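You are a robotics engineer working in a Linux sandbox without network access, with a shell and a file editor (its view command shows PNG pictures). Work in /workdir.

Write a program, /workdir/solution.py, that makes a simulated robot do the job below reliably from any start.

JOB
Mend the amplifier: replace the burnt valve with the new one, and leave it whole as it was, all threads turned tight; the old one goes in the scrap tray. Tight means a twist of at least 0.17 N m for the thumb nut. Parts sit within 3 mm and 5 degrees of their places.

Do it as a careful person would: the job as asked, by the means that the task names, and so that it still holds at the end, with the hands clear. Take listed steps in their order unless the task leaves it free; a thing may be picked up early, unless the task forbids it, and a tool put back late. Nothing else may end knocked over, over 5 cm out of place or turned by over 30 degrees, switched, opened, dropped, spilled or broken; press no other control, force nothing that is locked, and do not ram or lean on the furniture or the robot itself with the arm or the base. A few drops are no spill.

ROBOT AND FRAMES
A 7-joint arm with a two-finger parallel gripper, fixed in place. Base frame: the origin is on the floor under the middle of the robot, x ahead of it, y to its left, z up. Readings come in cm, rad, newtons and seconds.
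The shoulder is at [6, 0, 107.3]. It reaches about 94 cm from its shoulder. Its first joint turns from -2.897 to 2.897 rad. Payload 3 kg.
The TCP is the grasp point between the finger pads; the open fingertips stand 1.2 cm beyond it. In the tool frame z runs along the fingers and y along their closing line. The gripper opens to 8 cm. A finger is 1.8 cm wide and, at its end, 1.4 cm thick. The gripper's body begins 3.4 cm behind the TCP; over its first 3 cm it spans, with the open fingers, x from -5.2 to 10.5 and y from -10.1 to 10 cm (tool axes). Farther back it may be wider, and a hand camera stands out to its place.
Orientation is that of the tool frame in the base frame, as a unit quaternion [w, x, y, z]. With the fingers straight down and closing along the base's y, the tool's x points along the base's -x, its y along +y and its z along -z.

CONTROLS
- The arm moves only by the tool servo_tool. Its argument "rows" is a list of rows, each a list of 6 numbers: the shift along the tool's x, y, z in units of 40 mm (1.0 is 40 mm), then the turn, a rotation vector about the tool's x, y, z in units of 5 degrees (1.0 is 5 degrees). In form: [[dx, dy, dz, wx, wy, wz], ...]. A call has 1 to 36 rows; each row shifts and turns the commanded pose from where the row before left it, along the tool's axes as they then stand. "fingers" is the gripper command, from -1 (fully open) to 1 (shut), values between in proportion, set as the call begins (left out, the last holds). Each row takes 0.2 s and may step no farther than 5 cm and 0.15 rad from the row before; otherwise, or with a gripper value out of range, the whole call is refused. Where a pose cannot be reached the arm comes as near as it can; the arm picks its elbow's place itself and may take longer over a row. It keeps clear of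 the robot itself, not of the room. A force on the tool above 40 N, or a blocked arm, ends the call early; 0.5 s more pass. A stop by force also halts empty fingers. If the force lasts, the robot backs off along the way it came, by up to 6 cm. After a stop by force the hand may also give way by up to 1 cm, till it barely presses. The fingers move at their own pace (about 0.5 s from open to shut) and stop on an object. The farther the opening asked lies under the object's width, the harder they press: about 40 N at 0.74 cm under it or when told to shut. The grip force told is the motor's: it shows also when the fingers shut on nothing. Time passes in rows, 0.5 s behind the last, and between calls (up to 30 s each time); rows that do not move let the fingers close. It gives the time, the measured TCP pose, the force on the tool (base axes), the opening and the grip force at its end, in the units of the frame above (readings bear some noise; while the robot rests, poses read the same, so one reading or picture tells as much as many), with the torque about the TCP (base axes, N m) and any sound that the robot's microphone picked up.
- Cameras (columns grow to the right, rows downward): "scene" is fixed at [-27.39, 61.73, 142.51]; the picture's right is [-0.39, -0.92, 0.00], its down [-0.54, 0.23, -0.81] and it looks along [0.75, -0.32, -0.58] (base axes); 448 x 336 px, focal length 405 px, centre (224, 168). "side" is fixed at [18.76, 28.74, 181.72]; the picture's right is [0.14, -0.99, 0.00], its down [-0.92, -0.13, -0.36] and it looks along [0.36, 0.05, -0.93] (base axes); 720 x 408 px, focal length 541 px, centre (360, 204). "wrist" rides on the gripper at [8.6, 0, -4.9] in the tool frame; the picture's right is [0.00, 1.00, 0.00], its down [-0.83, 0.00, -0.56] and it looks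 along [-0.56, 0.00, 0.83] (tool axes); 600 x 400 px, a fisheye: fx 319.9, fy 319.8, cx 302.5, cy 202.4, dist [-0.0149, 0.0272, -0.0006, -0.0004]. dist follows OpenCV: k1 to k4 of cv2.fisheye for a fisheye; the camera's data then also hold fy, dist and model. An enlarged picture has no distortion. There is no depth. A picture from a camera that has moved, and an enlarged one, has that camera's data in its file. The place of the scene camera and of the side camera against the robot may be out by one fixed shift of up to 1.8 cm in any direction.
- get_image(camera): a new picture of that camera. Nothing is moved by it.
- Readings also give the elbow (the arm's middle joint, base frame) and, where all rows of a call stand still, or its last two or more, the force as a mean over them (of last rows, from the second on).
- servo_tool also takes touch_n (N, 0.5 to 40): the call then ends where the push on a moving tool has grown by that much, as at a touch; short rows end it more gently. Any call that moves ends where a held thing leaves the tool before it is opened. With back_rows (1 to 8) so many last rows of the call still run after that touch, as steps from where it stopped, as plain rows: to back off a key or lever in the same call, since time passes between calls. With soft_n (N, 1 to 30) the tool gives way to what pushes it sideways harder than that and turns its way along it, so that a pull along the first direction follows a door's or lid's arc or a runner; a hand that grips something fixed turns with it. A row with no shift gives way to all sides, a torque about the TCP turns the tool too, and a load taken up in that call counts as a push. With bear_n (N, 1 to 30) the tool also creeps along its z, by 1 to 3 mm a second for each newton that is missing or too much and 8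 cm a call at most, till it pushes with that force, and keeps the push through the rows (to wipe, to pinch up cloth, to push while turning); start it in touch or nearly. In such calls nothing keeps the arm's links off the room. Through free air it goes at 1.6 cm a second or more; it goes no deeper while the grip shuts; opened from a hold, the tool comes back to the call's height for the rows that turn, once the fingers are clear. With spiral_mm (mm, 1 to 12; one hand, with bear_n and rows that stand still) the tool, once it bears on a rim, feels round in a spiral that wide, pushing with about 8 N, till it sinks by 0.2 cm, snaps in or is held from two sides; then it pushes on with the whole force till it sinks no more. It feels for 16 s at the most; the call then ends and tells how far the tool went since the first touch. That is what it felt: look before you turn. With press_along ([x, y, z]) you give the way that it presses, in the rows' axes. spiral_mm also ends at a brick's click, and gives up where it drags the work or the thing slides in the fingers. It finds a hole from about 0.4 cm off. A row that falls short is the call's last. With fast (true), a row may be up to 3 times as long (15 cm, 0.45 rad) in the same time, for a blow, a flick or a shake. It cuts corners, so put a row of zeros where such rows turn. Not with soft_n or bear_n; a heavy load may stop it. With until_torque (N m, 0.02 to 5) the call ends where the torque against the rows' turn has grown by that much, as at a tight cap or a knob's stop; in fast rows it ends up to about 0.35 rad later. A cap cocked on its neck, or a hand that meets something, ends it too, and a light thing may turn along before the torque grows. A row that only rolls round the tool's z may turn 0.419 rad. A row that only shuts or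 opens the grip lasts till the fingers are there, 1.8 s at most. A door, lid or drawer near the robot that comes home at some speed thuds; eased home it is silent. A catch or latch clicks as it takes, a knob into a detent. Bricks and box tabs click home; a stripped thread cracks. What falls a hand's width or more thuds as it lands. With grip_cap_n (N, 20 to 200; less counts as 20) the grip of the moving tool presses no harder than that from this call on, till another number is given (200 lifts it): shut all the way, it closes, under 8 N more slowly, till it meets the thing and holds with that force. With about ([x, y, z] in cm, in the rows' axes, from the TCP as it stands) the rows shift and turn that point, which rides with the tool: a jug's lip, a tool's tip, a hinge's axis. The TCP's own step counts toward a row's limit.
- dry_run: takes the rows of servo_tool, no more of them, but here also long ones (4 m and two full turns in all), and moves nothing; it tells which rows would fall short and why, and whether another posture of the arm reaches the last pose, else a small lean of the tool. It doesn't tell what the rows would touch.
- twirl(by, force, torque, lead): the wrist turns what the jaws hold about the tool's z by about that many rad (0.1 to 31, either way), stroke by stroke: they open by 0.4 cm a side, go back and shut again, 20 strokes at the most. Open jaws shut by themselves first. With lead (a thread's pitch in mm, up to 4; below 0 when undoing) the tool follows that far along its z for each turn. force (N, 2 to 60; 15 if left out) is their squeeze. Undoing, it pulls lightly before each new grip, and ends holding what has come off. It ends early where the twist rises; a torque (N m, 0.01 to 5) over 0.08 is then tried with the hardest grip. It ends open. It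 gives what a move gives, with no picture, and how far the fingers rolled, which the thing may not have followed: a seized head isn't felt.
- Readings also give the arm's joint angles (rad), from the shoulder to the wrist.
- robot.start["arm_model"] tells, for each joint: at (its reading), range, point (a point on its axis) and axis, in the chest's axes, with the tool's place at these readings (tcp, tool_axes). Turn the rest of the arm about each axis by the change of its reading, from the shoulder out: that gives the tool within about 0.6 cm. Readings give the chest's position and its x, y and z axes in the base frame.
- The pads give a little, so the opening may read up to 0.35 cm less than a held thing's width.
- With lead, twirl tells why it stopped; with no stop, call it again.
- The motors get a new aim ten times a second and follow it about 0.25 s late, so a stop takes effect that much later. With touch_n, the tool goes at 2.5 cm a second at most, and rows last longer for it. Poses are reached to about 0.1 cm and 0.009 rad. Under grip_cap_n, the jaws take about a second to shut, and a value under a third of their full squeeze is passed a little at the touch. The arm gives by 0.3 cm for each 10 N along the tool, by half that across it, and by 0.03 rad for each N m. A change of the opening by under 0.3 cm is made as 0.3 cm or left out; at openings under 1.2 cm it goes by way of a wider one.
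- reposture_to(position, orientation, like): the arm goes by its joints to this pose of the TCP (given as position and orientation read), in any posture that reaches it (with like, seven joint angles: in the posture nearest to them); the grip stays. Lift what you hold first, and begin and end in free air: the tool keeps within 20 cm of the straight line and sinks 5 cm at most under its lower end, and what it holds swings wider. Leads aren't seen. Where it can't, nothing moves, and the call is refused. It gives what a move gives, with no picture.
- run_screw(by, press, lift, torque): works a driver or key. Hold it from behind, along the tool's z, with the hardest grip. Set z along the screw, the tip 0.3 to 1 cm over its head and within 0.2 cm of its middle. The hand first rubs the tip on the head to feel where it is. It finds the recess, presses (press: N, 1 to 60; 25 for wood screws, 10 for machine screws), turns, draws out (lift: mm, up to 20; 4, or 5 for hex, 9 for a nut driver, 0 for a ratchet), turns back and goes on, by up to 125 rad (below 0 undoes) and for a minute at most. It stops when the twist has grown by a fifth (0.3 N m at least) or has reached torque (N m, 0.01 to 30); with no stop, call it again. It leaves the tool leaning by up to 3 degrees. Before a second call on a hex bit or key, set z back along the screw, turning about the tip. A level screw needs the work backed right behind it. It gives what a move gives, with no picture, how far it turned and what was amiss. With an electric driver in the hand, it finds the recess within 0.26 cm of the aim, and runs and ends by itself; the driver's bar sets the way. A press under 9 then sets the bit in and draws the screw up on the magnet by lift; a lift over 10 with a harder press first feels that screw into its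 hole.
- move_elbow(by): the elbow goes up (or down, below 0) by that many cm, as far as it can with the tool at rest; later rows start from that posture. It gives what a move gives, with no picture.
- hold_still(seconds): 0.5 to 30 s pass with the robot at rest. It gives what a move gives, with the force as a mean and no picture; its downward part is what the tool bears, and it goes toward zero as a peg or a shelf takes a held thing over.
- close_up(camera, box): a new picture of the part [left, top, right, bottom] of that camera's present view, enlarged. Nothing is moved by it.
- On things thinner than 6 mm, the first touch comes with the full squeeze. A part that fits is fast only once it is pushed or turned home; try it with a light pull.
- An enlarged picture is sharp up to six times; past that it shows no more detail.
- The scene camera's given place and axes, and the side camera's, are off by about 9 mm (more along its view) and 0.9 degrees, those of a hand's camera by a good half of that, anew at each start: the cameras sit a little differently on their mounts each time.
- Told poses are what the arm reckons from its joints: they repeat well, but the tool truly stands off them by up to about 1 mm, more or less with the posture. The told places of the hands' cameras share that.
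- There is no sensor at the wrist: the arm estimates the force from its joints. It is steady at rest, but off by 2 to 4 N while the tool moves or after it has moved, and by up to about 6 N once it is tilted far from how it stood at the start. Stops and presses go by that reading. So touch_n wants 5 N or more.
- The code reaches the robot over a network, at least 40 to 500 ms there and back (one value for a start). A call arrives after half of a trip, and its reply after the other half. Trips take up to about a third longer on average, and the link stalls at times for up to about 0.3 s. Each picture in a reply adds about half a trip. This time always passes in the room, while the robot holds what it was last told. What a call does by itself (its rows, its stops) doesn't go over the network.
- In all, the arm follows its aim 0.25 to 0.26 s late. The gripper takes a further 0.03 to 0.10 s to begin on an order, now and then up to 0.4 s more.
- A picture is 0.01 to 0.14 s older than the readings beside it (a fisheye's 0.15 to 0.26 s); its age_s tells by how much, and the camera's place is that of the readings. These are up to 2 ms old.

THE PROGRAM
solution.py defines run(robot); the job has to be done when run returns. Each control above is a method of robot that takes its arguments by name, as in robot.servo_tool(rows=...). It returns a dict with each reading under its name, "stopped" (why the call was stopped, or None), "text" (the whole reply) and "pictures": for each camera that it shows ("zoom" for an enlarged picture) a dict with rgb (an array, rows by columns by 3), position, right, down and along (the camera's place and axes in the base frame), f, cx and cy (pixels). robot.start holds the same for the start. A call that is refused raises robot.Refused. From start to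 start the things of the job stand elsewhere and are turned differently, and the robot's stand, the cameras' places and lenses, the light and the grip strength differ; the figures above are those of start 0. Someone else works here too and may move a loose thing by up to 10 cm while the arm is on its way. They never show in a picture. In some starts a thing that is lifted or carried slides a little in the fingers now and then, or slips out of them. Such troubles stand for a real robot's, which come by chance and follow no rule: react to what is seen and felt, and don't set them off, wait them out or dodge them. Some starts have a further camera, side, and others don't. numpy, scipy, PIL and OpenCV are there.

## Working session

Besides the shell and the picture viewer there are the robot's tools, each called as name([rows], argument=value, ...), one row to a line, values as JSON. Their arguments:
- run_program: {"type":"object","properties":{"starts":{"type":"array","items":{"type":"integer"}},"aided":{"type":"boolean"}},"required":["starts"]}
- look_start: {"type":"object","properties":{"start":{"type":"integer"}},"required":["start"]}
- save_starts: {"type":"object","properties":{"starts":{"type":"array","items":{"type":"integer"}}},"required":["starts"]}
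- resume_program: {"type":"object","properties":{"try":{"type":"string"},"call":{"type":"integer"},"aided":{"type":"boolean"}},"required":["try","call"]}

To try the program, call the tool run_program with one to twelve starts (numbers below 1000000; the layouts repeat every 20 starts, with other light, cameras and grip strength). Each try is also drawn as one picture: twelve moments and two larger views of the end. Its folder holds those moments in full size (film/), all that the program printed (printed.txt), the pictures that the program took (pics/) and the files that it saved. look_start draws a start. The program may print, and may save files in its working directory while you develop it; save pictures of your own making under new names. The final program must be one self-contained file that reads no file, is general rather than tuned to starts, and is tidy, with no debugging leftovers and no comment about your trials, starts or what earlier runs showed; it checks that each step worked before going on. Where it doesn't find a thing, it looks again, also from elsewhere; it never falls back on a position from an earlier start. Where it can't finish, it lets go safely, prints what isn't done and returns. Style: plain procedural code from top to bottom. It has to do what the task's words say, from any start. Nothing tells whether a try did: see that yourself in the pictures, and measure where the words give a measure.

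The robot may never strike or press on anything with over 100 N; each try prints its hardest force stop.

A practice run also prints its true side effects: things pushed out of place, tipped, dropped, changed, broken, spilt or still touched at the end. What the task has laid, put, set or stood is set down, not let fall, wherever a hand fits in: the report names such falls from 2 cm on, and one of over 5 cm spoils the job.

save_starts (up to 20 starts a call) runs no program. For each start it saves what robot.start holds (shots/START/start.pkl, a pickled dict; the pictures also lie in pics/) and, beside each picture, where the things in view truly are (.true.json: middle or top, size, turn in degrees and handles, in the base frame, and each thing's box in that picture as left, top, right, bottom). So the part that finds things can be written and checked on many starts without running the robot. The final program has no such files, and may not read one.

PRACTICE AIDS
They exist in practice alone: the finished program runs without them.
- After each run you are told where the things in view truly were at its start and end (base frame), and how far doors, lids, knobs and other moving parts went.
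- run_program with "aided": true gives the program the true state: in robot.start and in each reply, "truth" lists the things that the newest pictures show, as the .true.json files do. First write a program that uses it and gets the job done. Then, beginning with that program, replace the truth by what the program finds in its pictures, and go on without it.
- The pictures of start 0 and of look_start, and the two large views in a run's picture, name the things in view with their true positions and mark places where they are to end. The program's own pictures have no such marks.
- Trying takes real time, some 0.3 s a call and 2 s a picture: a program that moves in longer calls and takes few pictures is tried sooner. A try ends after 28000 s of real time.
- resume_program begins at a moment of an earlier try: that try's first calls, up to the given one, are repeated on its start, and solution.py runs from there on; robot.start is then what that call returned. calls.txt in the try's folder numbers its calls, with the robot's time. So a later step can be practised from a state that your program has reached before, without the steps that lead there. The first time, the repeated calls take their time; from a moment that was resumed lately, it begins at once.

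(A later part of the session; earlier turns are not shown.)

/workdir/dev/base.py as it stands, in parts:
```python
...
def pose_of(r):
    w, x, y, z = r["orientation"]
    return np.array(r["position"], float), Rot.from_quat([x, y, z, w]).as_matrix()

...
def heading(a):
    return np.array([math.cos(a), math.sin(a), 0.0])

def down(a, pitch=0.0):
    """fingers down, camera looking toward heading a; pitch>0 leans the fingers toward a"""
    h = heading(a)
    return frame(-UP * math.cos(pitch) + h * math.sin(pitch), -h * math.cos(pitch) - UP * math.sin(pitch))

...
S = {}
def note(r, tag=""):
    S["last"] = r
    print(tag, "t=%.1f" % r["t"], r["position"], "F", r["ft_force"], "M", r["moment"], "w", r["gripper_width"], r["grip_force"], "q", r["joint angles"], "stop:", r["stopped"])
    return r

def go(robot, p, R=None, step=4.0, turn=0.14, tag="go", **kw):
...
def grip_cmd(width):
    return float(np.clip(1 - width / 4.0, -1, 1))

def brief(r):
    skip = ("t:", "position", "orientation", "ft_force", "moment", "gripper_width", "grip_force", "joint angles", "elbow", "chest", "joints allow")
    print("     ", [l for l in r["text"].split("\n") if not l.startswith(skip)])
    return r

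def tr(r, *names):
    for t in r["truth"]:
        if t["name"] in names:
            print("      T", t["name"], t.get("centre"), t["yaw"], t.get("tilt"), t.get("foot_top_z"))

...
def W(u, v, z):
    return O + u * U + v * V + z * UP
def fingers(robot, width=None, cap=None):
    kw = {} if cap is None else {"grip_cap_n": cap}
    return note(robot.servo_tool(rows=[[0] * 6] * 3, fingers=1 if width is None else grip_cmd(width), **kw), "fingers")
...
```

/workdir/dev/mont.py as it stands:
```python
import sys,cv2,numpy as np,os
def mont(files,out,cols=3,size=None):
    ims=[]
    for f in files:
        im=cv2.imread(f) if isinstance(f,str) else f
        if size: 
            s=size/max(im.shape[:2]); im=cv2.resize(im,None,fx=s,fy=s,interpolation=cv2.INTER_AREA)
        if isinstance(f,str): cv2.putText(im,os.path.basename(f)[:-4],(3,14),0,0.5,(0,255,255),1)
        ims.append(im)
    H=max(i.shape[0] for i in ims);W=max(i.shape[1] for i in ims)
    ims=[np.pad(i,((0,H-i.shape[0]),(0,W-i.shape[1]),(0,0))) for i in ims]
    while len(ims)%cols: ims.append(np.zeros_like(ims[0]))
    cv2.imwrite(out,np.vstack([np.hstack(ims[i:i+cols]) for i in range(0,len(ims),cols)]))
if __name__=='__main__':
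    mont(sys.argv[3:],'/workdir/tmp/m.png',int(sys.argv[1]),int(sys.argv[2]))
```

```bash
cd /workdir; cat > dev/show.sh <<'EOF'
d=${1:-$(ls -d /workdir/runs/* | tail -1)}
grep -v '^     err' $d/printed.txt | sed 's/ q \[.*\] stop/ stop/; s/: the force on the tool changed by as much.*/ TOUCH/' | cut -c1-200
EOF
sh dev/show.sh
```

```text
go t=442.1 [55.82, 37.2, 98.08] F [1.1, 0.0, -0.8] M [0.01, 0.1, -0.13] w 5.05 0.1 stop: None
go t=445.6 [55.83, 37.2, 97.91] F [0.3, -1.1, 0.1] M [0.16, -0.01, 0.0] w 5.05 0.0 stop: None
go t=447.1 [55.81, 37.19, 90.05] F [0.8, -1.2, 1.7] M [0.09, 0.05, 0.04] w 5.05 0.1 stop: None
go t=449.8 [55.76, 37.25, 85.8] F [1.0, 0.3, 2.1] M [0.02, 0.06, -0.05] w 5.05 0.0 stop: None
fingers t=452.2 [55.77, 37.25, 85.81] F [0.9, 0.1, 4.6] M [0.0, 0.08, -0.05] w 2.84 28.3 stop: None
go t=454.9 [55.85, 37.24, 87.92] F [2.3, -0.5, -1.2] M [0.04, 0.3, -0.08] w 2.84 27.0 stop: None
========= 0 0
go t=456.2 [55.74, 37.27, 88.02] F [2.0, -0.3, -1.1] M [0.01, 0.29, -0.03] w 2.84 27.9 stop: None
go t=459.7 [55.74, 37.27, 85.93] F [0.6, -1.4, 0.1] M [0.14, -0.01, -0.02] w 2.84 27.8 stop: stopped in row 13 TOUCH
      T burnt valve [55.8, 37.3, 83.3] -45.0 0 [78.7, 87.8]
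go t=461.7 [55.82, 37.3, 85.89] F [-4.8, -4.7, 17.9] M [-0.15, 0.24, -0.06] w 2.84 28.0 stop: None
      []
      T burnt valve [55.8, 37.3, 83.3] -45.0 1 [78.7, 87.8]
go t=465.2 [55.79, 37.23, 87.03] F [1.3, -0.4, -1.3] M [-0.04, 0.06, -0.04] w 2.84 27.2 stop: None
========= 6 0
go t=466.5 [55.79, 37.23, 88.01] F [0.7, -1.2, -1.2] M [0.15, 0.04, 0.09] w 2.84 27.4 stop: None
go t=469.3 [55.81, 37.28, 86.79] F [1.6, 0.1, 2.5] M [0.07, 0.18, 0.2] w 2.84 27.5 stop: stopped in row 9 TOUCH
      T burnt valve [55.8, 37.3, 84.1] -39.0 0 [79.6, 88.7]
go t=471.8 [55.85, 37.29, 86.77] F [1.9, 0.5, 3.5] M [0.06, 0.16, 0.11] w 2.84 28.1 stop: stopped in row 7 TOUCH
      ["stopped in row 7 TOUCH
      T burnt valve [55.8, 37.3, 84.1] -39.0 1 [79.6, 88.7]
go t=474.6 [55.72, 37.15, 87.95] F [0.8, 0.1, -0.3] M [0.0, 0.15, 0.04] w 2.84 28.0 stop: None
========= 12 0
go t=475.9 [55.8, 37.26, 87.97] F [-0.6, -0.3, 0.0] M [0.05, -0.07, 0.07] w 2.84 27.3 stop: None
go t=478.7 [55.85, 37.3, 86.84] F [0.8, 0.1, 2.8] M [0.03, 0.09, 0.16] w 2.84 27.4 stop: stopped in row 9 TOUCH
      T burnt valve [55.8, 37.3, 84.2] -33.0 1 [79.6, 88.8]
go t=481.2 [55.87, 37.3, 86.84] F [0.5, 0.1, 2.2] M [0.07, 0.0, 0.11] w 2.84 27.4 stop: stopped in row 8 TOUCH
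      ["stopped in row 8 TOUCH
      T burnt valve [55.8, 37.3, 84.2] -33.0 1 [79.6, 88.8]
go t=483.8 [55.69, 37.23, 87.94] F [0.7, 0.6, -0.8] M [0.02, 0.0, -0.04] w 2.84 28.0 stop: None
========= 22 0
go t=485.2 [55.86, 37.21, 88.04] F [-0.2, -0.4, -0.8] M [0.06, -0.13, 0.01] w 2.84 27.8 stop: None
go t=488.0 [55.8, 37.31, 86.85] F [0.2, -1.6, 2.8] M [0.21, 0.09, 0.06] w 2.84 28.1 stop: stopped in row 9 TOUCH
      T burnt valve [55.8, 37.3, 84.2] -23.0 1 [79.7, 88.8]
go t=490.6 [55.82, 37.3, 86.85] F [0.7, -1.4, 1.7] M [0.21, 0.04, 0.0] w 2.84 28.0 stop: stopped in row 7 TOUCH
      ["stopped in row 7 TOUCH
      T burnt valve [55.8, 37.3, 84.2] -23.0 1 [79.7, 88.8]
go t=493.2 [55.77, 37.26, 87.94] F [1.2, -1.1, -1.0] M [0.21, 0.19, -0.05] w 2.84 27.5 stop: None
========= 45 0
go t=494.9 [55.83, 37.27, 88.03] F [1.0, 0.3, 0.2] M [0.02, 0.12, 0.07] w 2.84 27.4 stop: None
go t=498.7 [55.79, 37.29, 85.9] F [0.4, 1.0, 3.1] M [0.03, 0.15, 0.12] w 2.84 27.2 stop: stopped in row 13 TOUCH
      T burnt valve [55.8, 37.3, 83.3] 0.0 1 [78.7, 87.8]
go t=500.7 [55.8, 37.3, 85.87] F [-3.4, -0.8, 19.6] M [-0.13, 0.3, 0.09] w 2.84 28.3 stop: None
      []
      T burnt valve [55.8, 37.3, 83.2] 0.0 1 [78.7, 87.8]
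go t=504.1 [55.77, 37.13, 87.14] F [1.7, 0.4, -1.3] M [0.01, 0.29, 0.02] w 2.84 27.8 stop: None
========= 0 0.15
go t=506.4 [55.96, 37.4, 87.98] F [-0.5, -0.6, -0.5] M [0.04, 0.02, 0.01] w 2.84 27.8 stop: None
go t=508.9 [55.86, 37.29, 86.92] F [-0.8, -2.2, 0.5] M [-0.04, 0.23, 0.02] w 2.84 26.6 stop: stopped in row 8 TOUCH
      T burnt valve [55.9, 37.3, 84.3] -45.0 1 [79.8, 88.9]
go t=511.9 [55.93, 37.37, 85.88] F [-5.5, -6.0, 16.0] M [-0.4, 0.58, 0.09] w 2.84 27.8 stop: None
      []
      T burnt valve [55.9, 37.3, 83.3] -45.0 2 [78.7, 87.8]
go t=516.2 [55.96, 37.37, 87.11] F [0.9, 0.0, -0.3] M [-0.04, 0.2, 0.02] w 2.84 27.8 stop: None
========= 0 0.3
go t=517.4 [55.98, 37.5, 87.87] F [0.5, -0.4, -0.4] M [0.13, 0.09, 0.09] w 2.84 28.2 stop: None
go t=519.8 [55.99, 37.5, 87.06] F [0.9, -0.4, 1.9] M [0.12, 0.2, 0.17] w 2.84 27.4 stop: stopped in row 7 TOUCH
      T burnt valve [56.0, 37.4, 84.5] -45.0 1 [79.9, 89.0]
go t=523.0 [55.91, 37.39, 85.84] F [-6.6, -7.8, 19.9] M [-0.1, 0.42, 0.16] w 2.84 28.4 stop: None
      []
      T burnt valve [55.9, 37.3, 83.2] -45.0 2 [78.7, 87.8]
go t=526.4 [56.1, 37.54, 87.15] F [-0.5, 0.7, 0.6] M [-0.01, -0.04, 0.06] w 2.84 28.3 stop: None
```

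```bash
cd /workdir; cat dev/base.py > solution.py; cat >> solution.py <<'EOF'

def rel(robot, dz, n=1, tag="rel", **kw):
    r = note(robot.servo_tool(rows=[[0, 0, dz / 4 / n, 0, 0, 0]] * n + [[0] * 6] * 2, **kw), tag)
    brief(r); tr(r, "burnt valve")
    return r

def run(robot):
    S["last"] = robot.start
    B = A - math.pi / 2
    go(robot, W(3.6, 0, 98), down(A))
    go(robot, W(3.6, 0, 98), down(B))
    go(robot, W(3.6, 0, 90), down(B))
    go(robot, W(3.6, 0, 85.8), down(B), step=1, touch_n=8)
    fingers(robot, None, 40)
    for k in range(7):
        r = rel(robot, -0.2, 1, "pull")
    go(robot, W(3.6, 0, 88), down(B), step=0.3)
    Rr = down(B + math.radians(25))
    go(robot, W(3.6, 0, 88), Rr)
    r = go(robot, W(3.6, 0, 85.2), Rr, step=0.2, touch_n=6)
    for k in range(4):
        r = brief(note(robot.servo_tool(rows=[[0, 0, 0, 0, 0, 0.2]] * 10, bear_n=5), "search"))
        tr(r, "burnt valve")
        if r["position"][2] < 86.4:
            break
    for k in range(7):
        r = rel(robot, 0.2, 1, "push")
    r = rel(robot, -1.2, 3, "back")
    for k in range(7):
        r = rel(robot, -0.2, 1, "pull")
EOF
```

```text
(no output)
```

resume_program(try="runs/006_start0", call=57, aided=true)

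```text
start 0: the program ran to its end; ended at 504 s after 33 calls; force stops 0; side effects: burnt valve is still touched; picture: runs/009_start0/film.png
truly, at the start (base frame, cm): retainer bar middle [53.3, 39.8, 88.4], turned -45.0 degrees; valve middle [50.7, 42.3, 83.2], turned -45.0 degrees; valve middle [25.7, 62.0, 75.5], turned 104.0 degrees; thumb nut middle [46.7, 46.3, 89.5], turned -45.0 degrees; thumb nut middle [59.8, 33.3, 89.5], turned -45.0 degrees; burnt valve middle [55.8, 37.3, 83.2], turned -45.0 degrees; scrap tray top [70.9, 20.7, 74.4], turned -45.0 degrees
truly, at the end (base frame, cm): retainer bar middle [45.8, 23.8, 74.5], turned -45.0 degrees; valve middle [50.7, 42.3, 83.2], turned -45.0 degrees; valve middle [25.7, 62.0, 75.5], turned 104.0 degrees; thumb nut middle [56.9, 15.0, 74.6], turned 121.0 degrees; thumb nut middle [61.0, 10.9, 74.6], turned 131.0 degrees; burnt valve middle [55.8, 37.3, 84.8], turned -47.0 degrees; scrap tray top [70.9, 20.7, 74.4], turned -45.0 degrees; valve amplifier middle [55.6, 42.1, 82.1], turned -45.0 degrees; scrap tray middle [70.9, 20.7, 75.5], turned -45.0 degrees; valve holder middle [32.8, 54.7, 75.1], turned -45.0 degrees; amplifier leaflet middle [78.9, 60.9, 87.3], turned -36.0 degrees
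37.24, 85.87] F [-3.6, -4.3, 17.7] M [0.01, 0.35, 0.37] w 2.81 40.0 q [0.497, 0.517, 0.152, 1.937, -0.119, 0.698, 1.578] stop: None
      ['mean force: [-3.57, -4.34, 17.7]']
      T burnt valve [55.8, 37.3, 83.3] -46.0 0 [78.7, 87.8]
push t=490.2 [55.83, 37.25, 85.87] F [-4.6, -5.2, 21.5] M [-0.04, 0.43, 0.35] w 2.81 40.3 q [0.497, 0.517, 0.152, 1.936, -0.119, 0.7, 1.58] stop: None
      ['mean force: [-4.65, -5.15, 21.57]']
      T burnt valve [55.8, 37.3, 83.3] -46.0 0 [78.7, 87.8]
back t=492.2 [55.81, 37.24, 85.88] F [1.0, -0.9, -0.3] M [0.17, 0.11, 0.3] w 2.81 40.1 q [0.497, 0.513, 0.15, 1.943, -0.117, 0.693, 1.58] stop: None
      ['mean force: [1.0, -0.85, 0.03]']
      T burnt valve [55.8, 37.3, 83.3] -46.0 0 [78.7, 87.8]
pull t=493.8 [55.82, 37.24, 85.98] F [1.5, -0.3, -4.6] M [0.15, 0.1, 0.28] w 2.81 39.7 q [0.497, 0.51, 0.15, 1.943, -0.117, 0.696, 1.58] stop: None
      ['mean force: [1.67, -0.24, -4.61]']
      T burnt valve [55.8, 37.3, 83.4] -46.0 0 [78.8, 87.9]
pull t=495.4 [55.85, 37.26, 86.39] F [0.5, -0.6, -0.5] M [0.06, 0.11, 0.29] w 2.81 40.2 q [0.497, 0.504, 0.15, 1.939, -0.113, 0.709, 1.58] stop: None
      ['mean force: [0.35, -0.72, -1.27]']
      T burnt valve [55.8, 37.3, 83.8] -46.0 0 [79.2, 88.3]
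pull t=497.1 [55.84, 37.25, 86.39] F [1.2, 0.0, -5.2] M [0.11, 0.05, 0.28] w 2.81 39.8 q [0.497, 0.503, 0.15, 1.941, -0.113, 0.705, 1.581] stop: None
      ['mean force: [1.6, 0.31, -4.74]']
      T burnt valve [55.8, 37.3, 83.8] -46.0 0 [79.2, 88.3]
pull t=498.7 [55.83, 37.22, 86.47] F [1.1, 0.0, -9.4] M [0.1, 0.06, 0.27] w 2.81 39.8 q [0.497, 0.503, 0.15, 1.941, -0.113, 0.709, 1.581] stop: None
      ['mean force: [1.44, 0.23, -9.63]']
      T burnt valve [55.8, 37.3, 83.9] -46.0 0 [79.3, 88.4]
pull t=500.4 [55.84, 37.27, 87.04] F [0.7, 0.0, 1.1] M [0.14, 0.17, 0.05] w 2.81 39.9 q [0.499, 0.492, 0.15, 1.939, -0.11, 0.717, 1.588] stop: None
      ['mean force: [0.69, -0.2, -0.68]']
      T burnt valve [55.8, 37.3, 84.4] -47.0 0 [79.9, 89.0]
pull t=502.1 [55.83, 37.26, 87.17] F [1.0, -0.1, 0.8] M [0.13, 0.18, 0.03] w 2.81 40.1 q [0.499, 0.49, 0.15, 1.939, -0.11, 0.723, 1.587] stop: None
      ['mean force: [0.98, -0.12, 0.78]']
      T burnt valve [55.8, 37.3, 84.6] -47.0 0 [80.0, 89.1]
pull t=503.7 [55.82, 37.27, 87.35] F [0.9, -0.5, 0.5] M [0.11, 0.17, -0.03] w 2.81 40.0 q [0.497, 0.487, 0.152, 1.939, -0.108, 0.726, 1.587] stop: None
      ['mean force: [0.87, -0.49, 0.47]']
      T burnt valve [55.8, 37.3, 84.8] -47.0 0 [80.2, 89.3]
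```

```bash
cd /workdir; sh dev/show.sh | sed 's/ F \[.*\] M/ M/' | tail -n +5 | paste -sd' ' | sed 's/ \(pull\|push\|search\|back\|go\) t=/\n\1 t=/g; s/  */ /g; s/T burnt valve//g; s/stop: None//g'
```

```text
fingers t=451.6 [55.76, 37.26, 85.76] M [0.02, 0.05, -0.05] w 2.81 40.0 
pull t=453.2 [55.76, 37.26, 85.76] M [0.04, 0.02, -0.06] w 2.81 39.3  ['mean force: [2.06, 0.84, -3.02]']  [55.8, 37.3, 83.2] -45.0 0 [78.6, 87.7]
pull t=454.9 [55.76, 37.26, 85.77] M [0.04, 0.01, -0.05] w 2.81 39.8  ['mean force: [2.1, 0.92, -9.05]']  [55.8, 37.3, 83.2] -45.0 0 [78.6, 87.7]
pull t=456.6 [55.79, 37.29, 86.58] M [-0.1, 0.3, -0.07] w 2.81 40.3  ['mean force: [-1.73, -2.34, 0.65]', 'heard: pop']  [55.8, 37.3, 84.0] -45.0 0 [79.4, 88.5]
pull t=458.2 [55.8, 37.3, 86.61] M [-0.06, 0.3, -0.08] w 2.81 40.3  ['mean force: [-1.86, -2.55, -0.73]']  [55.8, 37.3, 84.0] -45.0 0 [79.5, 88.6]
pull t=460.1 [55.78, 37.31, 86.75] M [0.05, 0.11, -0.03] w 2.81 39.9  ['mean force: [-0.64, -1.54, 1.29]']  [55.8, 37.3, 84.1] -45.0 0 [79.6, 88.7]
pull t=461.6 [55.75, 37.3, 86.91] M [0.02, 0.1, -0.03] w 2.81 39.8  ['mean force: [0.61, -0.31, -0.45]']  [55.8, 37.3, 84.3] -45.0 0 [79.8, 88.9]
pull t=463.3 [55.75, 37.29, 87.09] M [0.01, 0.11, -0.03] w 2.81 40.2  ['mean force: [0.68, -0.04, -1.34]']  [55.8, 37.3, 84.5] -45.0 0 [80.0, 89.0]
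go t=465.1 [55.8, 37.26, 88.06] M [-0.16, 0.08, 0.03] w 2.81 39.5 
go t=467.0 [55.8, 37.28, 88.04] M [0.05, -0.1, 0.11] w 2.81 39.1 
go t=469.7 [55.76, 37.24, 86.9] M [0.04, 0.13, 0.13] w 2.81 39.9 stop: stopped in row 8 TOUCH
search t=472.7 [55.77, 37.25, 86.82] M [-0.02, 0.13, 0.11] w 2.81 40.2  []  [55.8, 37.2, 84.2] -30.0 0 [79.7, 88.7]
search t=475.7 [55.73, 37.31, 86.75] M [-0.08, 0.21, 0.12] w 2.81 40.1  []  [55.8, 37.3, 84.1] -40.0 0 [79.6, 88.7]
search t=478.8 [55.78, 37.25, 86.35] M [0.06, 0.24, 0.7] w 2.81 40.2  []  [55.8, 37.3, 83.8] -46.0 0 [79.2, 88.3]
push t=480.4 [55.78, 37.25, 86.35] M [0.03, 0.26, 0.58] w 2.81 40.2  ['mean force: [-0.2, -1.53, 7.96]']  [55.8, 37.3, 83.8] -46.0 0 [79.2, 88.3]
push t=481.9 [55.79, 37.26, 86.34] M [-0.02, 0.35, 0.51] w 2.81 40.1  ['mean force: [-1.14, -2.26, 11.78]']  [55.8, 37.3, 83.8] -46.0 0 [79.2, 88.3]
push t=483.6 [55.8, 37.27, 86.26] M [-0.06, 0.42, 0.45] w 2.81 40.1  ['mean force: [-2.18, -3.1, 14.57]']  [55.8, 37.3, 83.7] -46.0 0 [79.1, 88.2]
push t=485.2 [55.81, 37.24, 85.87] M [0.08, 0.29, 0.39] w 2.81 40.2  ['mean force: [-1.64, -2.85, 10.88]']  [55.8, 37.3, 83.3] -46.0 0 [78.7, 87.8]
push t=486.9 [55.81, 37.24, 85.87] M [0.05, 0.31, 0.39] w 2.81 39.8  ['mean force: [-2.52, -3.5, 13.84]']  [55.8, 37.3, 83.3] -46.0 0 [78.7, 87.8]
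push t=488.5 [55.82, 37.24, 85.87] M [0.01, 0.35, 0.37] w 2.81 40.0  ['mean force: [-3.57, -4.34, 17.7]']  [55.8, 37.3, 83.3] -46.0 0 [78.7, 87.8]
push t=490.2 [55.83, 37.25, 85.87] M [-0.04, 0.43, 0.35] w 2.81 40.3  ['mean force: [-4.65, -5.15, 21.57]']  [55.8, 37.3, 83.3] -46.0 0 [78.7, 87.8]
back t=492.2 [55.81, 37.24, 85.88] M [0.17, 0.11, 0.3] w 2.81 40.1  ['mean force: [1.0, -0.85, 0.03]']  [55.8, 37.3, 83.3] -46.0 0 [78.7, 87.8]
pull t=493.8 [55.82, 37.24, 85.98] M [0.15, 0.1, 0.28] w 2.81 39.7  ['mean force: [1.67, -0.24, -4.61]']  [55.8, 37.3, 83.4] -46.0 0 [78.8, 87.9]
pull t=495.4 [55.85, 37.26, 86.39] M [0.06, 0.11, 0.29] w 2.81 40.2  ['mean force: [0.35, -0.72, -1.27]']  [55.8, 37.3, 83.8] -46.0 0 [79.2, 88.3]
pull t=497.1 [55.84, 37.25, 86.39] M [0.11, 0.05, 0.28] w 2.81 39.8  ['mean force: [1.6, 0.31, -4.74]']  [55.8, 37.3, 83.8] -46.0 0 [79.2, 88.3]
pull t=498.7 [55.83, 37.22, 86.47] M [0.1, 0.06, 0.27] w 2.81 39.8  ['mean force: [1.44, 0.23, -9.63]']  [55.8, 37.3, 83.9] -46.0 0 [79.3, 88.4]
pull t=500.4 [55.84, 37.27, 87.04] M [0.14, 0.17, 0.05] w 2.81 39.9  ['mean force: [0.69, -0.2, -0.68]']  [55.8, 37.3, 84.4] -47.0 0 [79.9, 89.0]
pull t=502.1 [55.83, 37.26, 87.17] M [0.13, 0.18, 0.03] w 2.81 40.1  ['mean force: [0.98, -0.12, 0.78]']  [55.8, 37.3, 84.6] -47.0 0 [80.0, 89.1]
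pull t=503.7 [55.82, 37.27, 87.35] M [0.11, 0.17, -0.03] w 2.81 40.0  ['mean force: [0.87, -0.49, 0.47]']  [55.8, 37.3, 84.8] -47.0 0 [80.2, 89.3]
```

```bash
cd /workdir; python3 - <<'EOF'
s=open('/workdir/solution.py').read()
i=s.index('def rel'); j=s.index('def run')
open('/workdir/dev/base.py','a').write('\n'+s[i:j])
EOF
cat > dev/show.sh <<'EOF'
d=${1:-$(ls -d /workdir/runs/* | tail -1)}
grep -v '^     err' $d/printed.txt | sed 's/ q \[.*\] stop/ stop/; s/: the force on the tool changed by as much.*/ TOUCH/; s/stop: None//' | cut -c1-220 | awk '/^      /{gsub(/^ +/," ");printf "%s",$0;next}{printf "\n%s",$0}' | sed 's/  */ /g'
EOF
cat dev/base.py > solution.py; cat >> solution.py <<'EOF'

def run(robot):
    S["last"] = robot.start
    B = A - math.pi / 2
    go(robot, W(3.6, 0, 98), down(A))
    go(robot, W(3.6, 0, 98), down(B))
    go(robot, W(3.6, 0, 90), down(B))
    go(robot, W(3.6, 0, 85.8), down(B), step=1, touch_n=8)
    fingers(robot, None, 40)
    go(robot, W(3.6, 0, 88), down(B), step=0.3)
    r = go(robot, W(3.6, 0, 85.2), down(B), step=0.2, touch_n=6)
    for k in range(9):
        r = rel(robot, 0.2, 1, "push")
        if r["stopped"] or "heard" in r["text"]:
            break
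    r = rel(robot, -0.2 * (k + 1), 3, "back")
    for k in range(5):
        r = rel(robot, -0.2, 1, "pull")
EOF
```

```text
(no output)
```

resume_program(try="runs/006_start0", call=57, aided=true)

```text
start 0: the program ran to its end; ended at 482 s after 22 calls; force stops 0; side effects: burnt valve is still touched; picture: runs/010_start0/film.png
truly, at the start (base frame, cm): retainer bar middle [53.3, 39.8, 88.4], turned -45.0 degrees; valve middle [50.7, 42.3, 83.2], turned -45.0 degrees; valve middle [25.7, 62.0, 75.5], turned 104.0 degrees; thumb nut middle [46.7, 46.3, 89.5], turned -45.0 degrees; thumb nut middle [59.8, 33.3, 89.5], turned -45.0 degrees; burnt valve middle [55.8, 37.3, 83.2], turned -45.0 degrees; scrap tray top [70.9, 20.7, 74.4], turned -45.0 degrees
truly, at the end (base frame, cm): retainer bar middle [45.8, 23.8, 74.5], turned -45.0 degrees; valve middle [50.7, 42.3, 83.2], turned -45.0 degrees; valve middle [25.7, 62.0, 75.5], turned 104.0 degrees; thumb nut middle [56.9, 15.0, 74.6], turned 121.0 degrees; thumb nut middle [61.0, 10.9, 74.6], turned 131.0 degrees; burnt valve middle [55.8, 37.3, 85.2], turned -45.0 degrees; scrap tray top [70.9, 20.7, 74.4], turned -45.0 degrees; valve amplifier middle [55.6, 42.1, 82.1], turned -45.0 degrees; scrap tray middle [70.9, 20.7, 75.5], turned -45.0 degrees; valve holder middle [32.8, 54.7, 75.1], turned -45.0 degrees; amplifier leaflet middle [78.9, 60.9, 87.3], turned -36.0 degrees
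 F [0.3, -0.6, 4.9] M [-0.06, 0.28, 0.1] w 2.81 40.3 q [0.476, 0.515, 0.175, 1.943, -0.141, 0.696, 1.524] stop: None
      ['mean force: [0.3, -0.68, 4.92]']
      T burnt valve [55.8, 37.3, 83.3] -45.0 0 [78.7, 87.8]
push t=468.3 [55.75, 37.3, 85.85] F [-0.7, -1.5, 9.0] M [-0.12, 0.36, 0.11] w 2.81 40.2 q [0.476, 0.515, 0.175, 1.941, -0.141, 0.698, 1.524] stop: None
      ['mean force: [-0.76, -1.51, 8.98]']
      T burnt valve [55.8, 37.3, 83.3] -45.0 0 [78.7, 87.8]
push t=469.9 [55.76, 37.31, 85.85] F [-2.1, -2.5, 13.2] M [-0.17, 0.4, 0.1] w 2.81 39.9 q [0.476, 0.517, 0.175, 1.939, -0.141, 0.7, 1.524] stop: None
      ['mean force: [-1.91, -2.39, 12.63]']
      T burnt valve [55.8, 37.3, 83.3] -45.0 0 [78.7, 87.8]
push t=471.7 [55.77, 37.31, 85.84] F [-2.6, -2.9, 15.1] M [-0.19, 0.43, 0.1] w 2.81 40.2 q [0.476, 0.517, 0.175, 1.939, -0.141, 0.7, 1.524] stop: None
      ['mean force: [-2.7, -3.0, 15.14]']
      T burnt valve [55.8, 37.3, 83.3] -45.0 0 [78.7, 87.8]
back t=473.8 [55.72, 37.3, 86.94] F [0.6, -1.0, -1.9] M [0.1, 0.11, 0.03] w 2.81 39.8 q [0.475, 0.494, 0.176, 1.944, -0.136, 0.712, 1.52] stop: None
      ['mean force: [0.69, -0.96, -1.92]']
      T burnt valve [55.8, 37.3, 84.3] -45.0 0 [79.8, 88.9]
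pull t=475.4 [55.74, 37.27, 87.12] F [0.6, -0.6, -2.5] M [0.08, 0.12, 0.02] w 2.81 40.0 q [0.475, 0.49, 0.178, 1.944, -0.134, 0.716, 1.52] stop: None
      ['mean force: [0.58, -0.6, -2.48]']
      T burnt valve [55.8, 37.3, 84.5] -45.0 0 [80.0, 89.0]
pull t=477.0 [55.74, 37.28, 87.29] F [0.3, 0.0, -2.9] M [-0.02, 0.07, 0.0] w 2.81 39.7 q [0.475, 0.487, 0.178, 1.944, -0.134, 0.719, 1.518] stop: None
      ['mean force: [0.31, -0.03, -2.89]']
      T burnt valve [55.8, 37.3, 84.7] -45.0 0 [80.1, 89.2]
pull t=478.6 [55.71, 37.29, 87.47] F [0.8, -0.2, -2.0] M [0.02, 0.12, 0.02] w 2.81 40.2 q [0.475, 0.483, 0.178, 1.944, -0.133, 0.723, 1.518] stop: None
      ['mean force: [0.85, -0.25, -1.96]']
      T burnt valve [55.8, 37.3, 84.9] -45.0 0 [80.3, 89.4]
pull t=480.2 [55.72, 37.28, 87.66] F [1.0, -0.3, -1.3] M [0.09, 0.15, 0.01] w 2.81 40.2 q [0.473, 0.48, 0.178, 1.944, -0.133, 0.726, 1.518] stop: None
      ['mean force: [1.01, -0.32, -1.29]']
      T burnt valve [55.8, 37.3, 85.1] -45.0 0 [80.5, 89.6]
pull t=481.8 [55.73, 37.29, 87.85] F [0.8, -0.4, -1.6] M [0.12, 0.09, -0.01] w 2.81 40.4 q [0.473, 0.476, 0.18, 1.944, -0.131, 0.73, 1.517] stop: None
      ['mean force: [0.81, -0.4, -1.52]']
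      T burnt valve [55.8, 37.3, 85.2] -45.0 0 [80.7, 89.8]
```

```bash
cd /workdir; sh dev/show.sh | sed 's/ F \[[^]]*\] M/ M/' | tail -n +6
```

```text
fingers t=451.6 [55.76, 37.26, 85.76] M [0.02, 0.05, -0.05] w 2.81 40.0 
go t=454.2 [55.76, 37.25, 87.93] M [0.04, 0.13, -0.02] w 2.81 39.3 
go t=456.9 [55.73, 37.28, 86.88] M [0.0, 0.07, 0.05] w 2.81 40.2 stop: stopped in row 8 TOUCH
push t=458.5 [55.7, 37.29, 86.7] M [0.0, 0.12, 0.03] w 2.81 40.1 ['mean force: [0.22, -0.27, 0.29]'] T burnt valve [55.8, 37.3, 84.1] -45.0 1 [79.5, 88.7]
push t=460.1 [55.71, 37.29, 86.49] M [-0.03, 0.1, 0.05] w 2.81 40.2 ['mean force: [0.08, 0.18, 1.06]'] T burnt valve [55.8, 37.3, 83.9] -45.0 1 [79.3, 88.4]
push t=461.7 [55.72, 37.28, 86.28] M [-0.06, 0.29, 0.05] w 2.81 39.5 ['mean force: [-1.56, 0.46, 1.32]'] T burnt valve [55.8, 37.2, 83.7] -45.0 0 [79.1, 88.2]
push t=463.3 [55.75, 37.27, 86.05] M [-0.07, 0.21, 0.07] w 2.81 40.3 ['mean force: [-0.5, 0.47, 1.17]'] T burnt valve [55.8, 37.2, 83.5] -45.0 0 [78.9, 88.0]
push t=465.0 [55.73, 37.28, 85.87] M [-0.04, 0.21, 0.1] w 2.81 39.5 ['mean force: [0.56, -0.08, 1.38]'] T burnt valve [55.8, 37.3, 83.3] -45.0 0 [78.7, 87.8]
push t=466.7 [55.74, 37.29, 85.86] M [-0.06, 0.28, 0.1] w 2.81 40.3 ['mean force: [0.3, -0.68, 4.92]'] T burnt valve [55.8, 37.3, 83.3] -45.0 0 [78.7, 87.8]
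push t=468.3 [55.75, 37.3, 85.85] M [-0.12, 0.36, 0.11] w 2.81 40.2 ['mean force: [-0.76, -1.51, 8.98]'] T burnt valve [55.8, 37.3, 83.3] -45.0 0 [78.7, 87.8]
push t=469.9 [55.76, 37.31, 85.85] M [-0.17, 0.4, 0.1] w 2.81 39.9 ['mean force: [-1.91, -2.39, 12.63]'] T burnt valve [55.8, 37.3, 83.3] -45.0 0 [78.7, 87.8]
push t=471.7 [55.77, 37.31, 85.84] M [-0.19, 0.43, 0.1] w 2.81 40.2 ['mean force: [-2.7, -3.0, 15.14]'] T burnt valve [55.8, 37.3, 83.3] -45.0 0 [78.7, 87.8]
back t=473.8 [55.72, 37.3, 86.94] M [0.1, 0.11, 0.03] w 2.81 39.8 ['mean force: [0.69, -0.96, -1.92]'] T burnt valve [55.8, 37.3, 84.3] -45.0 0 [79.8, 88.9]
pull t=475.4 [55.74, 37.27, 87.12] M [0.08, 0.12, 0.02] w 2.81 40.0 ['mean force: [0.58, -0.6, -2.48]'] T burnt valve [55.8, 37.3, 84.5] -45.0 0 [80.0, 89.0]
pull t=477.0 [55.74, 37.28, 87.29] M [-0.02, 0.07, 0.0] w 2.81 39.7 ['mean force: [0.31, -0.03, -2.89]'] T burnt valve [55.8, 37.3, 84.7] -45.0 0 [80.1, 89.2]
pull t=478.6 [55.71, 37.29, 87.47] M [0.02, 0.12, 0.02] w 2.81 40.2 ['mean force: [0.85, -0.25, -1.96]'] T burnt valve [55.8, 37.3, 84.9] -45.0 0 [80.3, 89.4]
pull t=480.2 [55.72, 37.28, 87.66] M [0.09, 0.15, 0.01] w 2.81 40.2 ['mean force: [1.01, -0.32, -1.29]'] T burnt valve [55.8, 37.3, 85.1] -45.0 0 [80.5, 89.6]
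pull t=481.8 [55.73, 37.29, 87.85] M [0.12, 0.09, -0.01] w 2.81 40.4 ['mean force: [0.81, -0.4, -1.52]'] T burnt valve [55.8, 37.3, 85.2] -45.0 0 [80.7, 89.8]
```

```bash
cd /workdir; cat dev/base.py > solution.py; cat >> solution.py <<'EOF'

def run(robot):
    S["last"] = robot.start
    B = A - math.pi / 2
    go(robot, W(3.6, 0, 98), down(A))
    go(robot, W(3.6, 0, 98), down(B))
    go(robot, W(3.6, 0, 90), down(B))
    go(robot, W(3.6, 0, 85.8), down(B), step=1, touch_n=8)
    fingers(robot, None, 40)
    go(robot, W(3.6, 0, 88), down(B), step=0.3)
    r = go(robot, W(3.6, 0, 85.2), down(B), step=0.2)
    for k in range(9):
        r = rel(robot, 0.2, 1, "push")
        if r["stopped"] or "heard" in r["text"] or r["mean force"][2] > 34:
            break
    r = rel(robot, -0.2 * (k + 1) - 0.4, 3, "back")
    for k in range(5):
        r = rel(robot, -0.2, 1, "pull")
EOF
```

```text
(no output)
```

resume_program(try="runs/006_start0", call=57, aided=true)

```text
start 0: the program ran to its end; ended at 474 s after 16 calls; force stops 0; side effects: burnt valve is still touched; picture: runs/011_start0/film.png
truly, at the start (base frame, cm): retainer bar middle [53.3, 39.8, 88.4], turned -45.0 degrees; valve middle [50.7, 42.3, 83.2], turned -45.0 degrees; valve middle [25.7, 62.0, 75.5], turned 104.0 degrees; thumb nut middle [46.7, 46.3, 89.5], turned -45.0 degrees; thumb nut middle [59.8, 33.3, 89.5], turned -45.0 degrees; burnt valve middle [55.8, 37.3, 83.2], turned -45.0 degrees; scrap tray top [70.9, 20.7, 74.4], turned -45.0 degrees
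truly, at the end (base frame, cm): retainer bar middle [45.8, 23.8, 74.5], turned -45.0 degrees; valve middle [50.7, 42.3, 83.2], turned -45.0 degrees; valve middle [25.7, 62.0, 75.5], turned 104.0 degrees; thumb nut middle [56.9, 15.0, 74.6], turned 121.0 degrees; thumb nut middle [61.0, 10.9, 74.6], turned 131.0 degrees; burnt valve middle [55.8, 37.2, 84.0], turned -45.0 degrees; scrap tray top [70.9, 20.7, 74.4], turned -45.0 degrees; valve amplifier middle [55.6, 42.1, 82.1], turned -45.0 degrees; scrap tray middle [70.9, 20.7, 75.5], turned -45.0 degrees; valve holder middle [32.8, 54.7, 75.1], turned -45.0 degrees; amplifier leaflet middle [78.9, 60.9, 87.3], turned -36.0 degrees
8.1 [55.78, 37.25, 85.83] F [-4.1, -2.3, 12.6] M [-0.11, 0.33, 0.03] w 2.81 40.2 q [0.473, 0.517, 0.176, 1.941, -0.136, 0.696, 1.518] stop: None
     err [-0.02 -0.    0.63] 0.0005
push t=459.8 [55.79, 37.26, 85.83] F [-5.2, -3.4, 16.6] M [-0.14, 0.38, 0.04] w 2.81 39.7 q [0.473, 0.518, 0.176, 1.939, -0.136, 0.696, 1.518] stop: None
      ['mean force: [-5.15, -3.35, 16.7]']
      T burnt valve [55.8, 37.2, 83.3] -45.0 1 [78.7, 87.8]
push t=461.4 [55.81, 37.26, 85.81] F [-6.4, -4.6, 20.7] M [-0.19, 0.46, -0.03] w 2.81 40.2 q [0.471, 0.518, 0.178, 1.939, -0.136, 0.695, 1.511] stop: None
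      ['mean force: [-6.5, -4.53, 20.77]']
      T burnt valve [55.8, 37.2, 83.2] -45.0 1 [78.7, 87.8]
push t=463.1 [55.72, 37.31, 85.7] F [-10.8, -6.3, 24.5] M [-0.19, 0.51, 0.05] w 2.81 39.5 q [0.473, 0.518, 0.176, 1.944, -0.14, 0.684, 1.515] stop: None
      ['mean force: [-10.0, -6.05, 23.81]', 'heard: snap']
      T burnt valve [55.8, 37.3, 83.2] -45.0 0 [78.6, 87.7]
back t=465.2 [55.71, 37.3, 85.7] F [-4.2, -1.1, 3.2] M [0.08, 0.05, -0.05] w 2.81 40.3 q [0.471, 0.517, 0.178, 1.948, -0.136, 0.682, 1.51] stop: None
      ['mean force: [-4.05, -0.96, 3.01]']
      T burnt valve [55.8, 37.3, 83.2] -45.0 0 [78.6, 87.7]
pull t=466.9 [55.71, 37.3, 85.7] F [-3.0, 0.0, -0.9] M [0.15, 0.05, 0.03] w 2.81 40.0 q [0.471, 0.515, 0.178, 1.95, -0.136, 0.681, 1.51] stop: None
      ['mean force: [-2.78, -0.03, -0.87]']
      T burnt valve [55.8, 37.3, 83.2] -45.0 0 [78.6, 87.7]
pull t=468.5 [55.71, 37.3, 85.7] F [-2.2, 1.0, -5.5] M [0.18, 0.01, 0.04] w 2.81 40.1 q [0.471, 0.515, 0.178, 1.95, -0.134, 0.681, 1.508] stop: None
      ['mean force: [-1.69, 0.99, -5.33]']
      T burnt valve [55.8, 37.3, 83.2] -45.0 0 [78.6, 87.7]
pull t=470.1 [55.71, 37.3, 85.7] F [-0.6, 2.0, -9.7] M [0.21, -0.04, 0.05] w 2.81 39.1 q [0.469, 0.515, 0.18, 1.95, -0.134, 0.681, 1.506] stop: None
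      ['mean force: [-0.51, 1.99, -9.64]']
      T burnt valve [55.8, 37.2, 83.2] -45.0 0 [78.6, 87.7]
pull t=471.8 [55.77, 37.27, 86.34] F [0.1, 0.1, 0.2] M [0.16, 0.26, -0.04] w 2.81 39.9 q [0.466, 0.504, 0.182, 1.946, -0.127, 0.696, 1.503] stop: None
      ['mean force: [-0.68, 0.28, 0.28]', 'heard: pop']
      T burnt valve [55.8, 37.2, 83.8] -45.0 0 [79.3, 88.3]
pull t=473.4 [55.81, 37.25, 86.52] F [-1.4, 1.0, -0.8] M [0.14, 0.27, -0.06] w 2.81 39.6 q [0.464, 0.503, 0.185, 1.944, -0.124, 0.703, 1.499] stop: None
      ['mean force: [-1.24, 1.07, -0.66]']
      T burnt valve [55.8, 37.2, 84.0] -45.0 1 [79.4, 88.5]
```

```bash
cd /workdir; sh dev/show.sh | sed 's/ F \[[^]]*\] M/ M/' | tail -n +8
```

```text
go t=458.1 [55.78, 37.25, 85.83] M [-0.11, 0.33, 0.03] w 2.81 40.2 
push t=459.8 [55.79, 37.26, 85.83] M [-0.14, 0.38, 0.04] w 2.81 39.7 ['mean force: [-5.15, -3.35, 16.7]'] T burnt valve [55.8, 37.2, 83.3] -45.0 1 [78.7, 87.8]
push t=461.4 [55.81, 37.26, 85.81] M [-0.19, 0.46, -0.03] w 2.81 40.2 ['mean force: [-6.5, -4.53, 20.77]'] T burnt valve [55.8, 37.2, 83.2] -45.0 1 [78.7, 87.8]
push t=463.1 [55.72, 37.31, 85.7] M [-0.19, 0.51, 0.05] w 2.81 39.5 ['mean force: [-10.0, -6.05, 23.81]', 'heard: snap'] T burnt valve [55.8, 37.3, 83.2] -45.0 0 [78.6, 87.7]
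back t=465.2 [55.71, 37.3, 85.7] M [0.08, 0.05, -0.05] w 2.81 40.3 ['mean force: [-4.05, -0.96, 3.01]'] T burnt valve [55.8, 37.3, 83.2] -45.0 0 [78.6, 87.7]
pull t=466.9 [55.71, 37.3, 85.7] M [0.15, 0.05, 0.03] w 2.81 40.0 ['mean force: [-2.78, -0.03, -0.87]'] T burnt valve [55.8, 37.3, 83.2] -45.0 0 [78.6, 87.7]
pull t=468.5 [55.71, 37.3, 85.7] M [0.18, 0.01, 0.04] w 2.81 40.1 ['mean force: [-1.69, 0.99, -5.33]'] T burnt valve [55.8, 37.3, 83.2] -45.0 0 [78.6, 87.7]
pull t=470.1 [55.71, 37.3, 85.7] M [0.21, -0.04, 0.05] w 2.81 39.1 ['mean force: [-0.51, 1.99, -9.64]'] T burnt valve [55.8, 37.2, 83.2] -45.0 0 [78.6, 87.7]
pull t=471.8 [55.77, 37.27, 86.34] M [0.16, 0.26, -0.04] w 2.81 39.9 ['mean force: [-0.68, 0.28, 0.28]', 'heard: pop'] T burnt valve [55.8, 37.2, 83.8] -45.0 0 [79.3, 88.3]
pull t=473.4 [55.81, 37.25, 86.52] M [0.14, 0.27, -0.06] w 2.81 39.6 ['mean force: [-1.24, 1.07, -0.66]'] T burnt valve [55.8, 37.2, 84.0] -45.0 1 [79.4, 88.5]
```

```bash
cd /workdir
cat dev/base.py > solution.py; cat >> solution.py <<'EOF'

def scene_zoom(robot, P, half, cam="scene"):
    c = S["cams"][cam]
    d = np.asarray(P) - c["position"]
    u = c["cx"] + c["f"] * (d @ c["right"]) / (d @ c["along"]); v = c["cy"] + c["f"] * (d @ c["down"]) / (d @ c["along"])
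    return robot.close_up(camera=cam, box=[int(u - half), int(v - half * .75), int(u + half), int(v + half * .75)])

def run(robot):
    S["last"] = robot.start
    S["cams"] = {"scene": robot.get_image(camera="scene")["pictures"]["scene"]}
    B = A - math.pi / 2
    go(robot, W(3.6, 0, 98), down(A))
    scene_zoom(robot, W(3.6, 0, 105), 60)
    go(robot, W(3.6, 0, 98), down(B))
    go(robot, W(3.6, 0, 90), down(B))
    go(robot, W(3.6, 0, 85.8), down(B), step=1, touch_n=8)
    fingers(robot, None, 40)
    scene_zoom(robot, W(3.6, 0, 88), 45)
    go(robot, W(3.6, 0, 88), down(B), step=0.3)
    go(robot, W(3.6, 0, 100), down(B))
    go(robot, W(20, -4, 100), down(A))
    go(robot, W(26, -4, 100), down(A + math.pi / 2))
    go(robot, W(26, -4, 100), down(A + math.pi))
    Rr = down(A + math.pi, -math.radians(60))
    go(robot, W(26, -3, 90), Rr)
    go(robot, W(26, -3, 81), Rr)
    robot.get_image(camera="wrist")
    r = go(robot, W(26, -3, 77), Rr, step=0.3, touch_n=6)
    tr(r, "burnt valve")
    z = scene_zoom(robot, W(26, -3, 80), 40)
    tr(z, "burnt valve")
    fingers(robot, 4.5)
    p, R = pose_of(S["last"])
    go(robot, p + [0, 0, 15], Rr)
    z = robot.get_image(camera="wrist")
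    tr(z, "burnt valve")
    go(robot, W(20, -8, 102), down(A + math.pi))
    go(robot, W(0, -8, 102), down(A + math.pi / 2))
    # new valve: pins toward heading 14 deg
    h = math.radians(14)
    c = np.array([25.7, 62.0, 75.55]) - heading(h) * 2.0
    go(robot, W(-30, -8, 102), down(A + math.pi / 2))
    Rr = down(h + math.pi, -math.radians(45))
    go(robot, c + [0, 0, 15], Rr, fingers=grip_cmd(5.5))
    robot.get_image(camera="wrist")
    go(robot, c + [0, 0, 3], Rr)
    robot.get_image(camera="wrist")
    r = go(robot, c, Rr, step=0.4, touch_n=6)
    fingers(robot, None, 40)
    z = robot.get_image(camera="wrist")
    tr(z, "valve")
    go(robot, c + [0, 0, 12], Rr)
    z = robot.get_image(camera="wrist")
    tr(z, "valve")
    go(robot, W(-28, -8, 95), down(A + math.pi / 2))
    Rr = down(A, math.radians(45))
    go(robot, W(-25, -4, 90), Rr)
    go(robot, W(-25, -4, 85), Rr)
    z = robot.get_image(camera="wrist")
    tr(z, "valve", "valve holder")
    robot.close_up(camera="wrist", box=[220, 40, 400, 220])
    scene_zoom(robot, W(-25, -8, 84), 70)
EOF
```

```text
(no output)
```

resume_program(try="runs/006_start0", call=57, aided=true)

```text
start 0: the program ran to its end; ended at 517 s after 39 calls; force stops 0; side effects: spare valve is still touched; picture: runs/012_start0/film.png
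truly, at the start (base frame, cm): retainer bar middle [53.3, 39.8, 88.4], turned -45.0 degrees; valve middle [50.7, 42.3, 83.2], turned -45.0 degrees; valve middle [25.7, 62.0, 75.5], turned 104.0 degrees; thumb nut middle [46.7, 46.3, 89.5], turned -45.0 degrees; thumb nut middle [59.8, 33.3, 89.5], turned -45.0 degrees; burnt valve middle [55.8, 37.3, 83.2], turned -45.0 degrees; scrap tray top [70.9, 20.7, 74.4], turned -45.0 degrees
truly, at the end (base frame, cm): retainer bar middle [45.8, 23.8, 74.5], turned -45.0 degrees; valve middle [50.7, 42.3, 83.2], turned -45.0 degrees; valve middle [32.8, 54.7, 82.9], turned -116.0 degrees; burnt valve middle [70.8, 20.5, 75.9], turned -38.0 degrees; valve holder middle [32.8, 54.7, 75.1], turned -45.0 degrees; valve amplifier middle [55.6, 42.1, 82.1], turned -45.0 degrees
p: None
     err [ 0.02 -0.07 -0.02] 0.005
      T burnt valve [70.8, 20.5, 75.9] -38.0 92 [73.9, 78.0]
go t=485.2 [61.68, 19.93, 102.0] F [1.1, -0.6, -1.1] M [0.08, 0.0, 0.02] w 4.52 0.1 q [-0.792, 0.483, 1.262, 1.955, -0.522, 1.084, -3.238] stop: None
     err [-0.06 -0.07  0.  ] 0.0075
go t=488.7 [47.64, 34.22, 101.92] F [1.5, -0.8, -0.1] M [0.12, 0.18, -0.02] w 4.52 0.1 q [-0.522, 0.093, 1.229, 2.168, -0.117, 0.948, -1.583] stop: None
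     err [ 0.05  0.08 -0.08] 0.0072
go t=491.3 [26.47, 55.48, 102.13] F [-0.3, -1.5, -0.2] M [0.16, -0.16, 0.0] w 4.52 0.0 q [0.182, 0.379, 1.127, 1.958, -0.394, 1.049, -0.867] stop: None
     err [0.09 0.12 0.13] 0.0031
go t=494.3 [23.67, 61.52, 90.59] F [1.2, -0.4, 1.0] M [-0.09, 0.17, 0.08] w 5.51 0.0 q [0.742, 0.578, 0.759, 1.981, -1.503, 1.051, -0.965] stop: None
     err [-0.09  0.    0.04] 0.0057
go t=497.2 [23.79, 61.5, 78.5] F [0.8, 0.7, 0.0] M [-0.19, 0.12, -0.02] w 5.51 0.0 q [0.846, 0.838, 0.639, 1.888, -1.703, 1.073, -0.791] stop: None
     err [ 0.03 -0.02 -0.05] 0.009
go t=500.6 [23.75, 61.55, 75.61] F [1.6, 0.7, 1.2] M [-0.07, 0.19, 0.0] w 5.51 0.0 q [0.867, 0.899, 0.609, 1.857, -1.745, 1.056, -0.761] stop: None
     err [-0.01  0.03  0.06] 0.0067
fingers t=502.5 [23.74, 61.55, 75.61] F [1.7, 0.7, 1.1] M [-0.07, 0.19, 0.0] w 2.73 40.4 q [0.866, 0.899, 0.611, 1.857, -1.745, 1.056, -0.761] stop: None
      T valve [50.7, 42.3, 83.2] -45.0 0 [78.6, 87.7]
      T valve [25.8, 62.1, 75.6] 113.0 93 [73.3, 77.8]
go t=504.8 [23.72, 61.51, 87.51] F [1.1, 1.1, -1.0] M [-0.12, 0.0, -0.14] w 2.73 40.2 q [0.763, 0.646, 0.737, 1.965, -1.559, 1.066, -0.922] stop: None
     err [-0.04 -0.01 -0.04] 0.005
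      T valve [50.7, 42.3, 83.2] -45.0 0 [78.6, 87.7]
      T valve [25.8, 62.1, 87.5] 114.0 93 [85.3, 89.8]
go t=508.6 [27.77, 53.96, 95.07] F [0.6, 0.1, -1.7] M [0.13, 0.11, 0.05] w 2.73 39.6 q [0.171, 0.494, 1.086, 2.051, -0.553, 0.923, -0.798] stop: None
     err [-0.02  0.02  0.07] 0.0021
go t=512.7 [32.86, 54.62, 89.99] F [1.1, -1.2, -0.3] M [0.0, 0.08, 0.13] w 2.73 39.2 q [0.394, 0.442, 0.695, 2.175, -2.051, 0.421, 2.063] stop: None
     err [ 0.12 -0.03 -0.01] 0.0072
go t=514.1 [32.74, 54.69, 85.01] F [1.7, 1.3, 1.5] M [-0.28, 0.18, 0.13] w 2.73 39.7 q [0.237, 0.672, 0.874, 2.169, -2.21, 0.616, 2.068] stop: None
     err [-0.    0.04  0.01] 0.0044
      T valve [50.7, 42.3, 83.2] -45.0 0 [78.6, 87.7]
      T valve [32.8, 54.7, 82.9] -116.0 3 [78.3, 87.5]
      T valve holder [32.8, 54.7, 75.1] -45.0 0 [74.0, 76.2]
```

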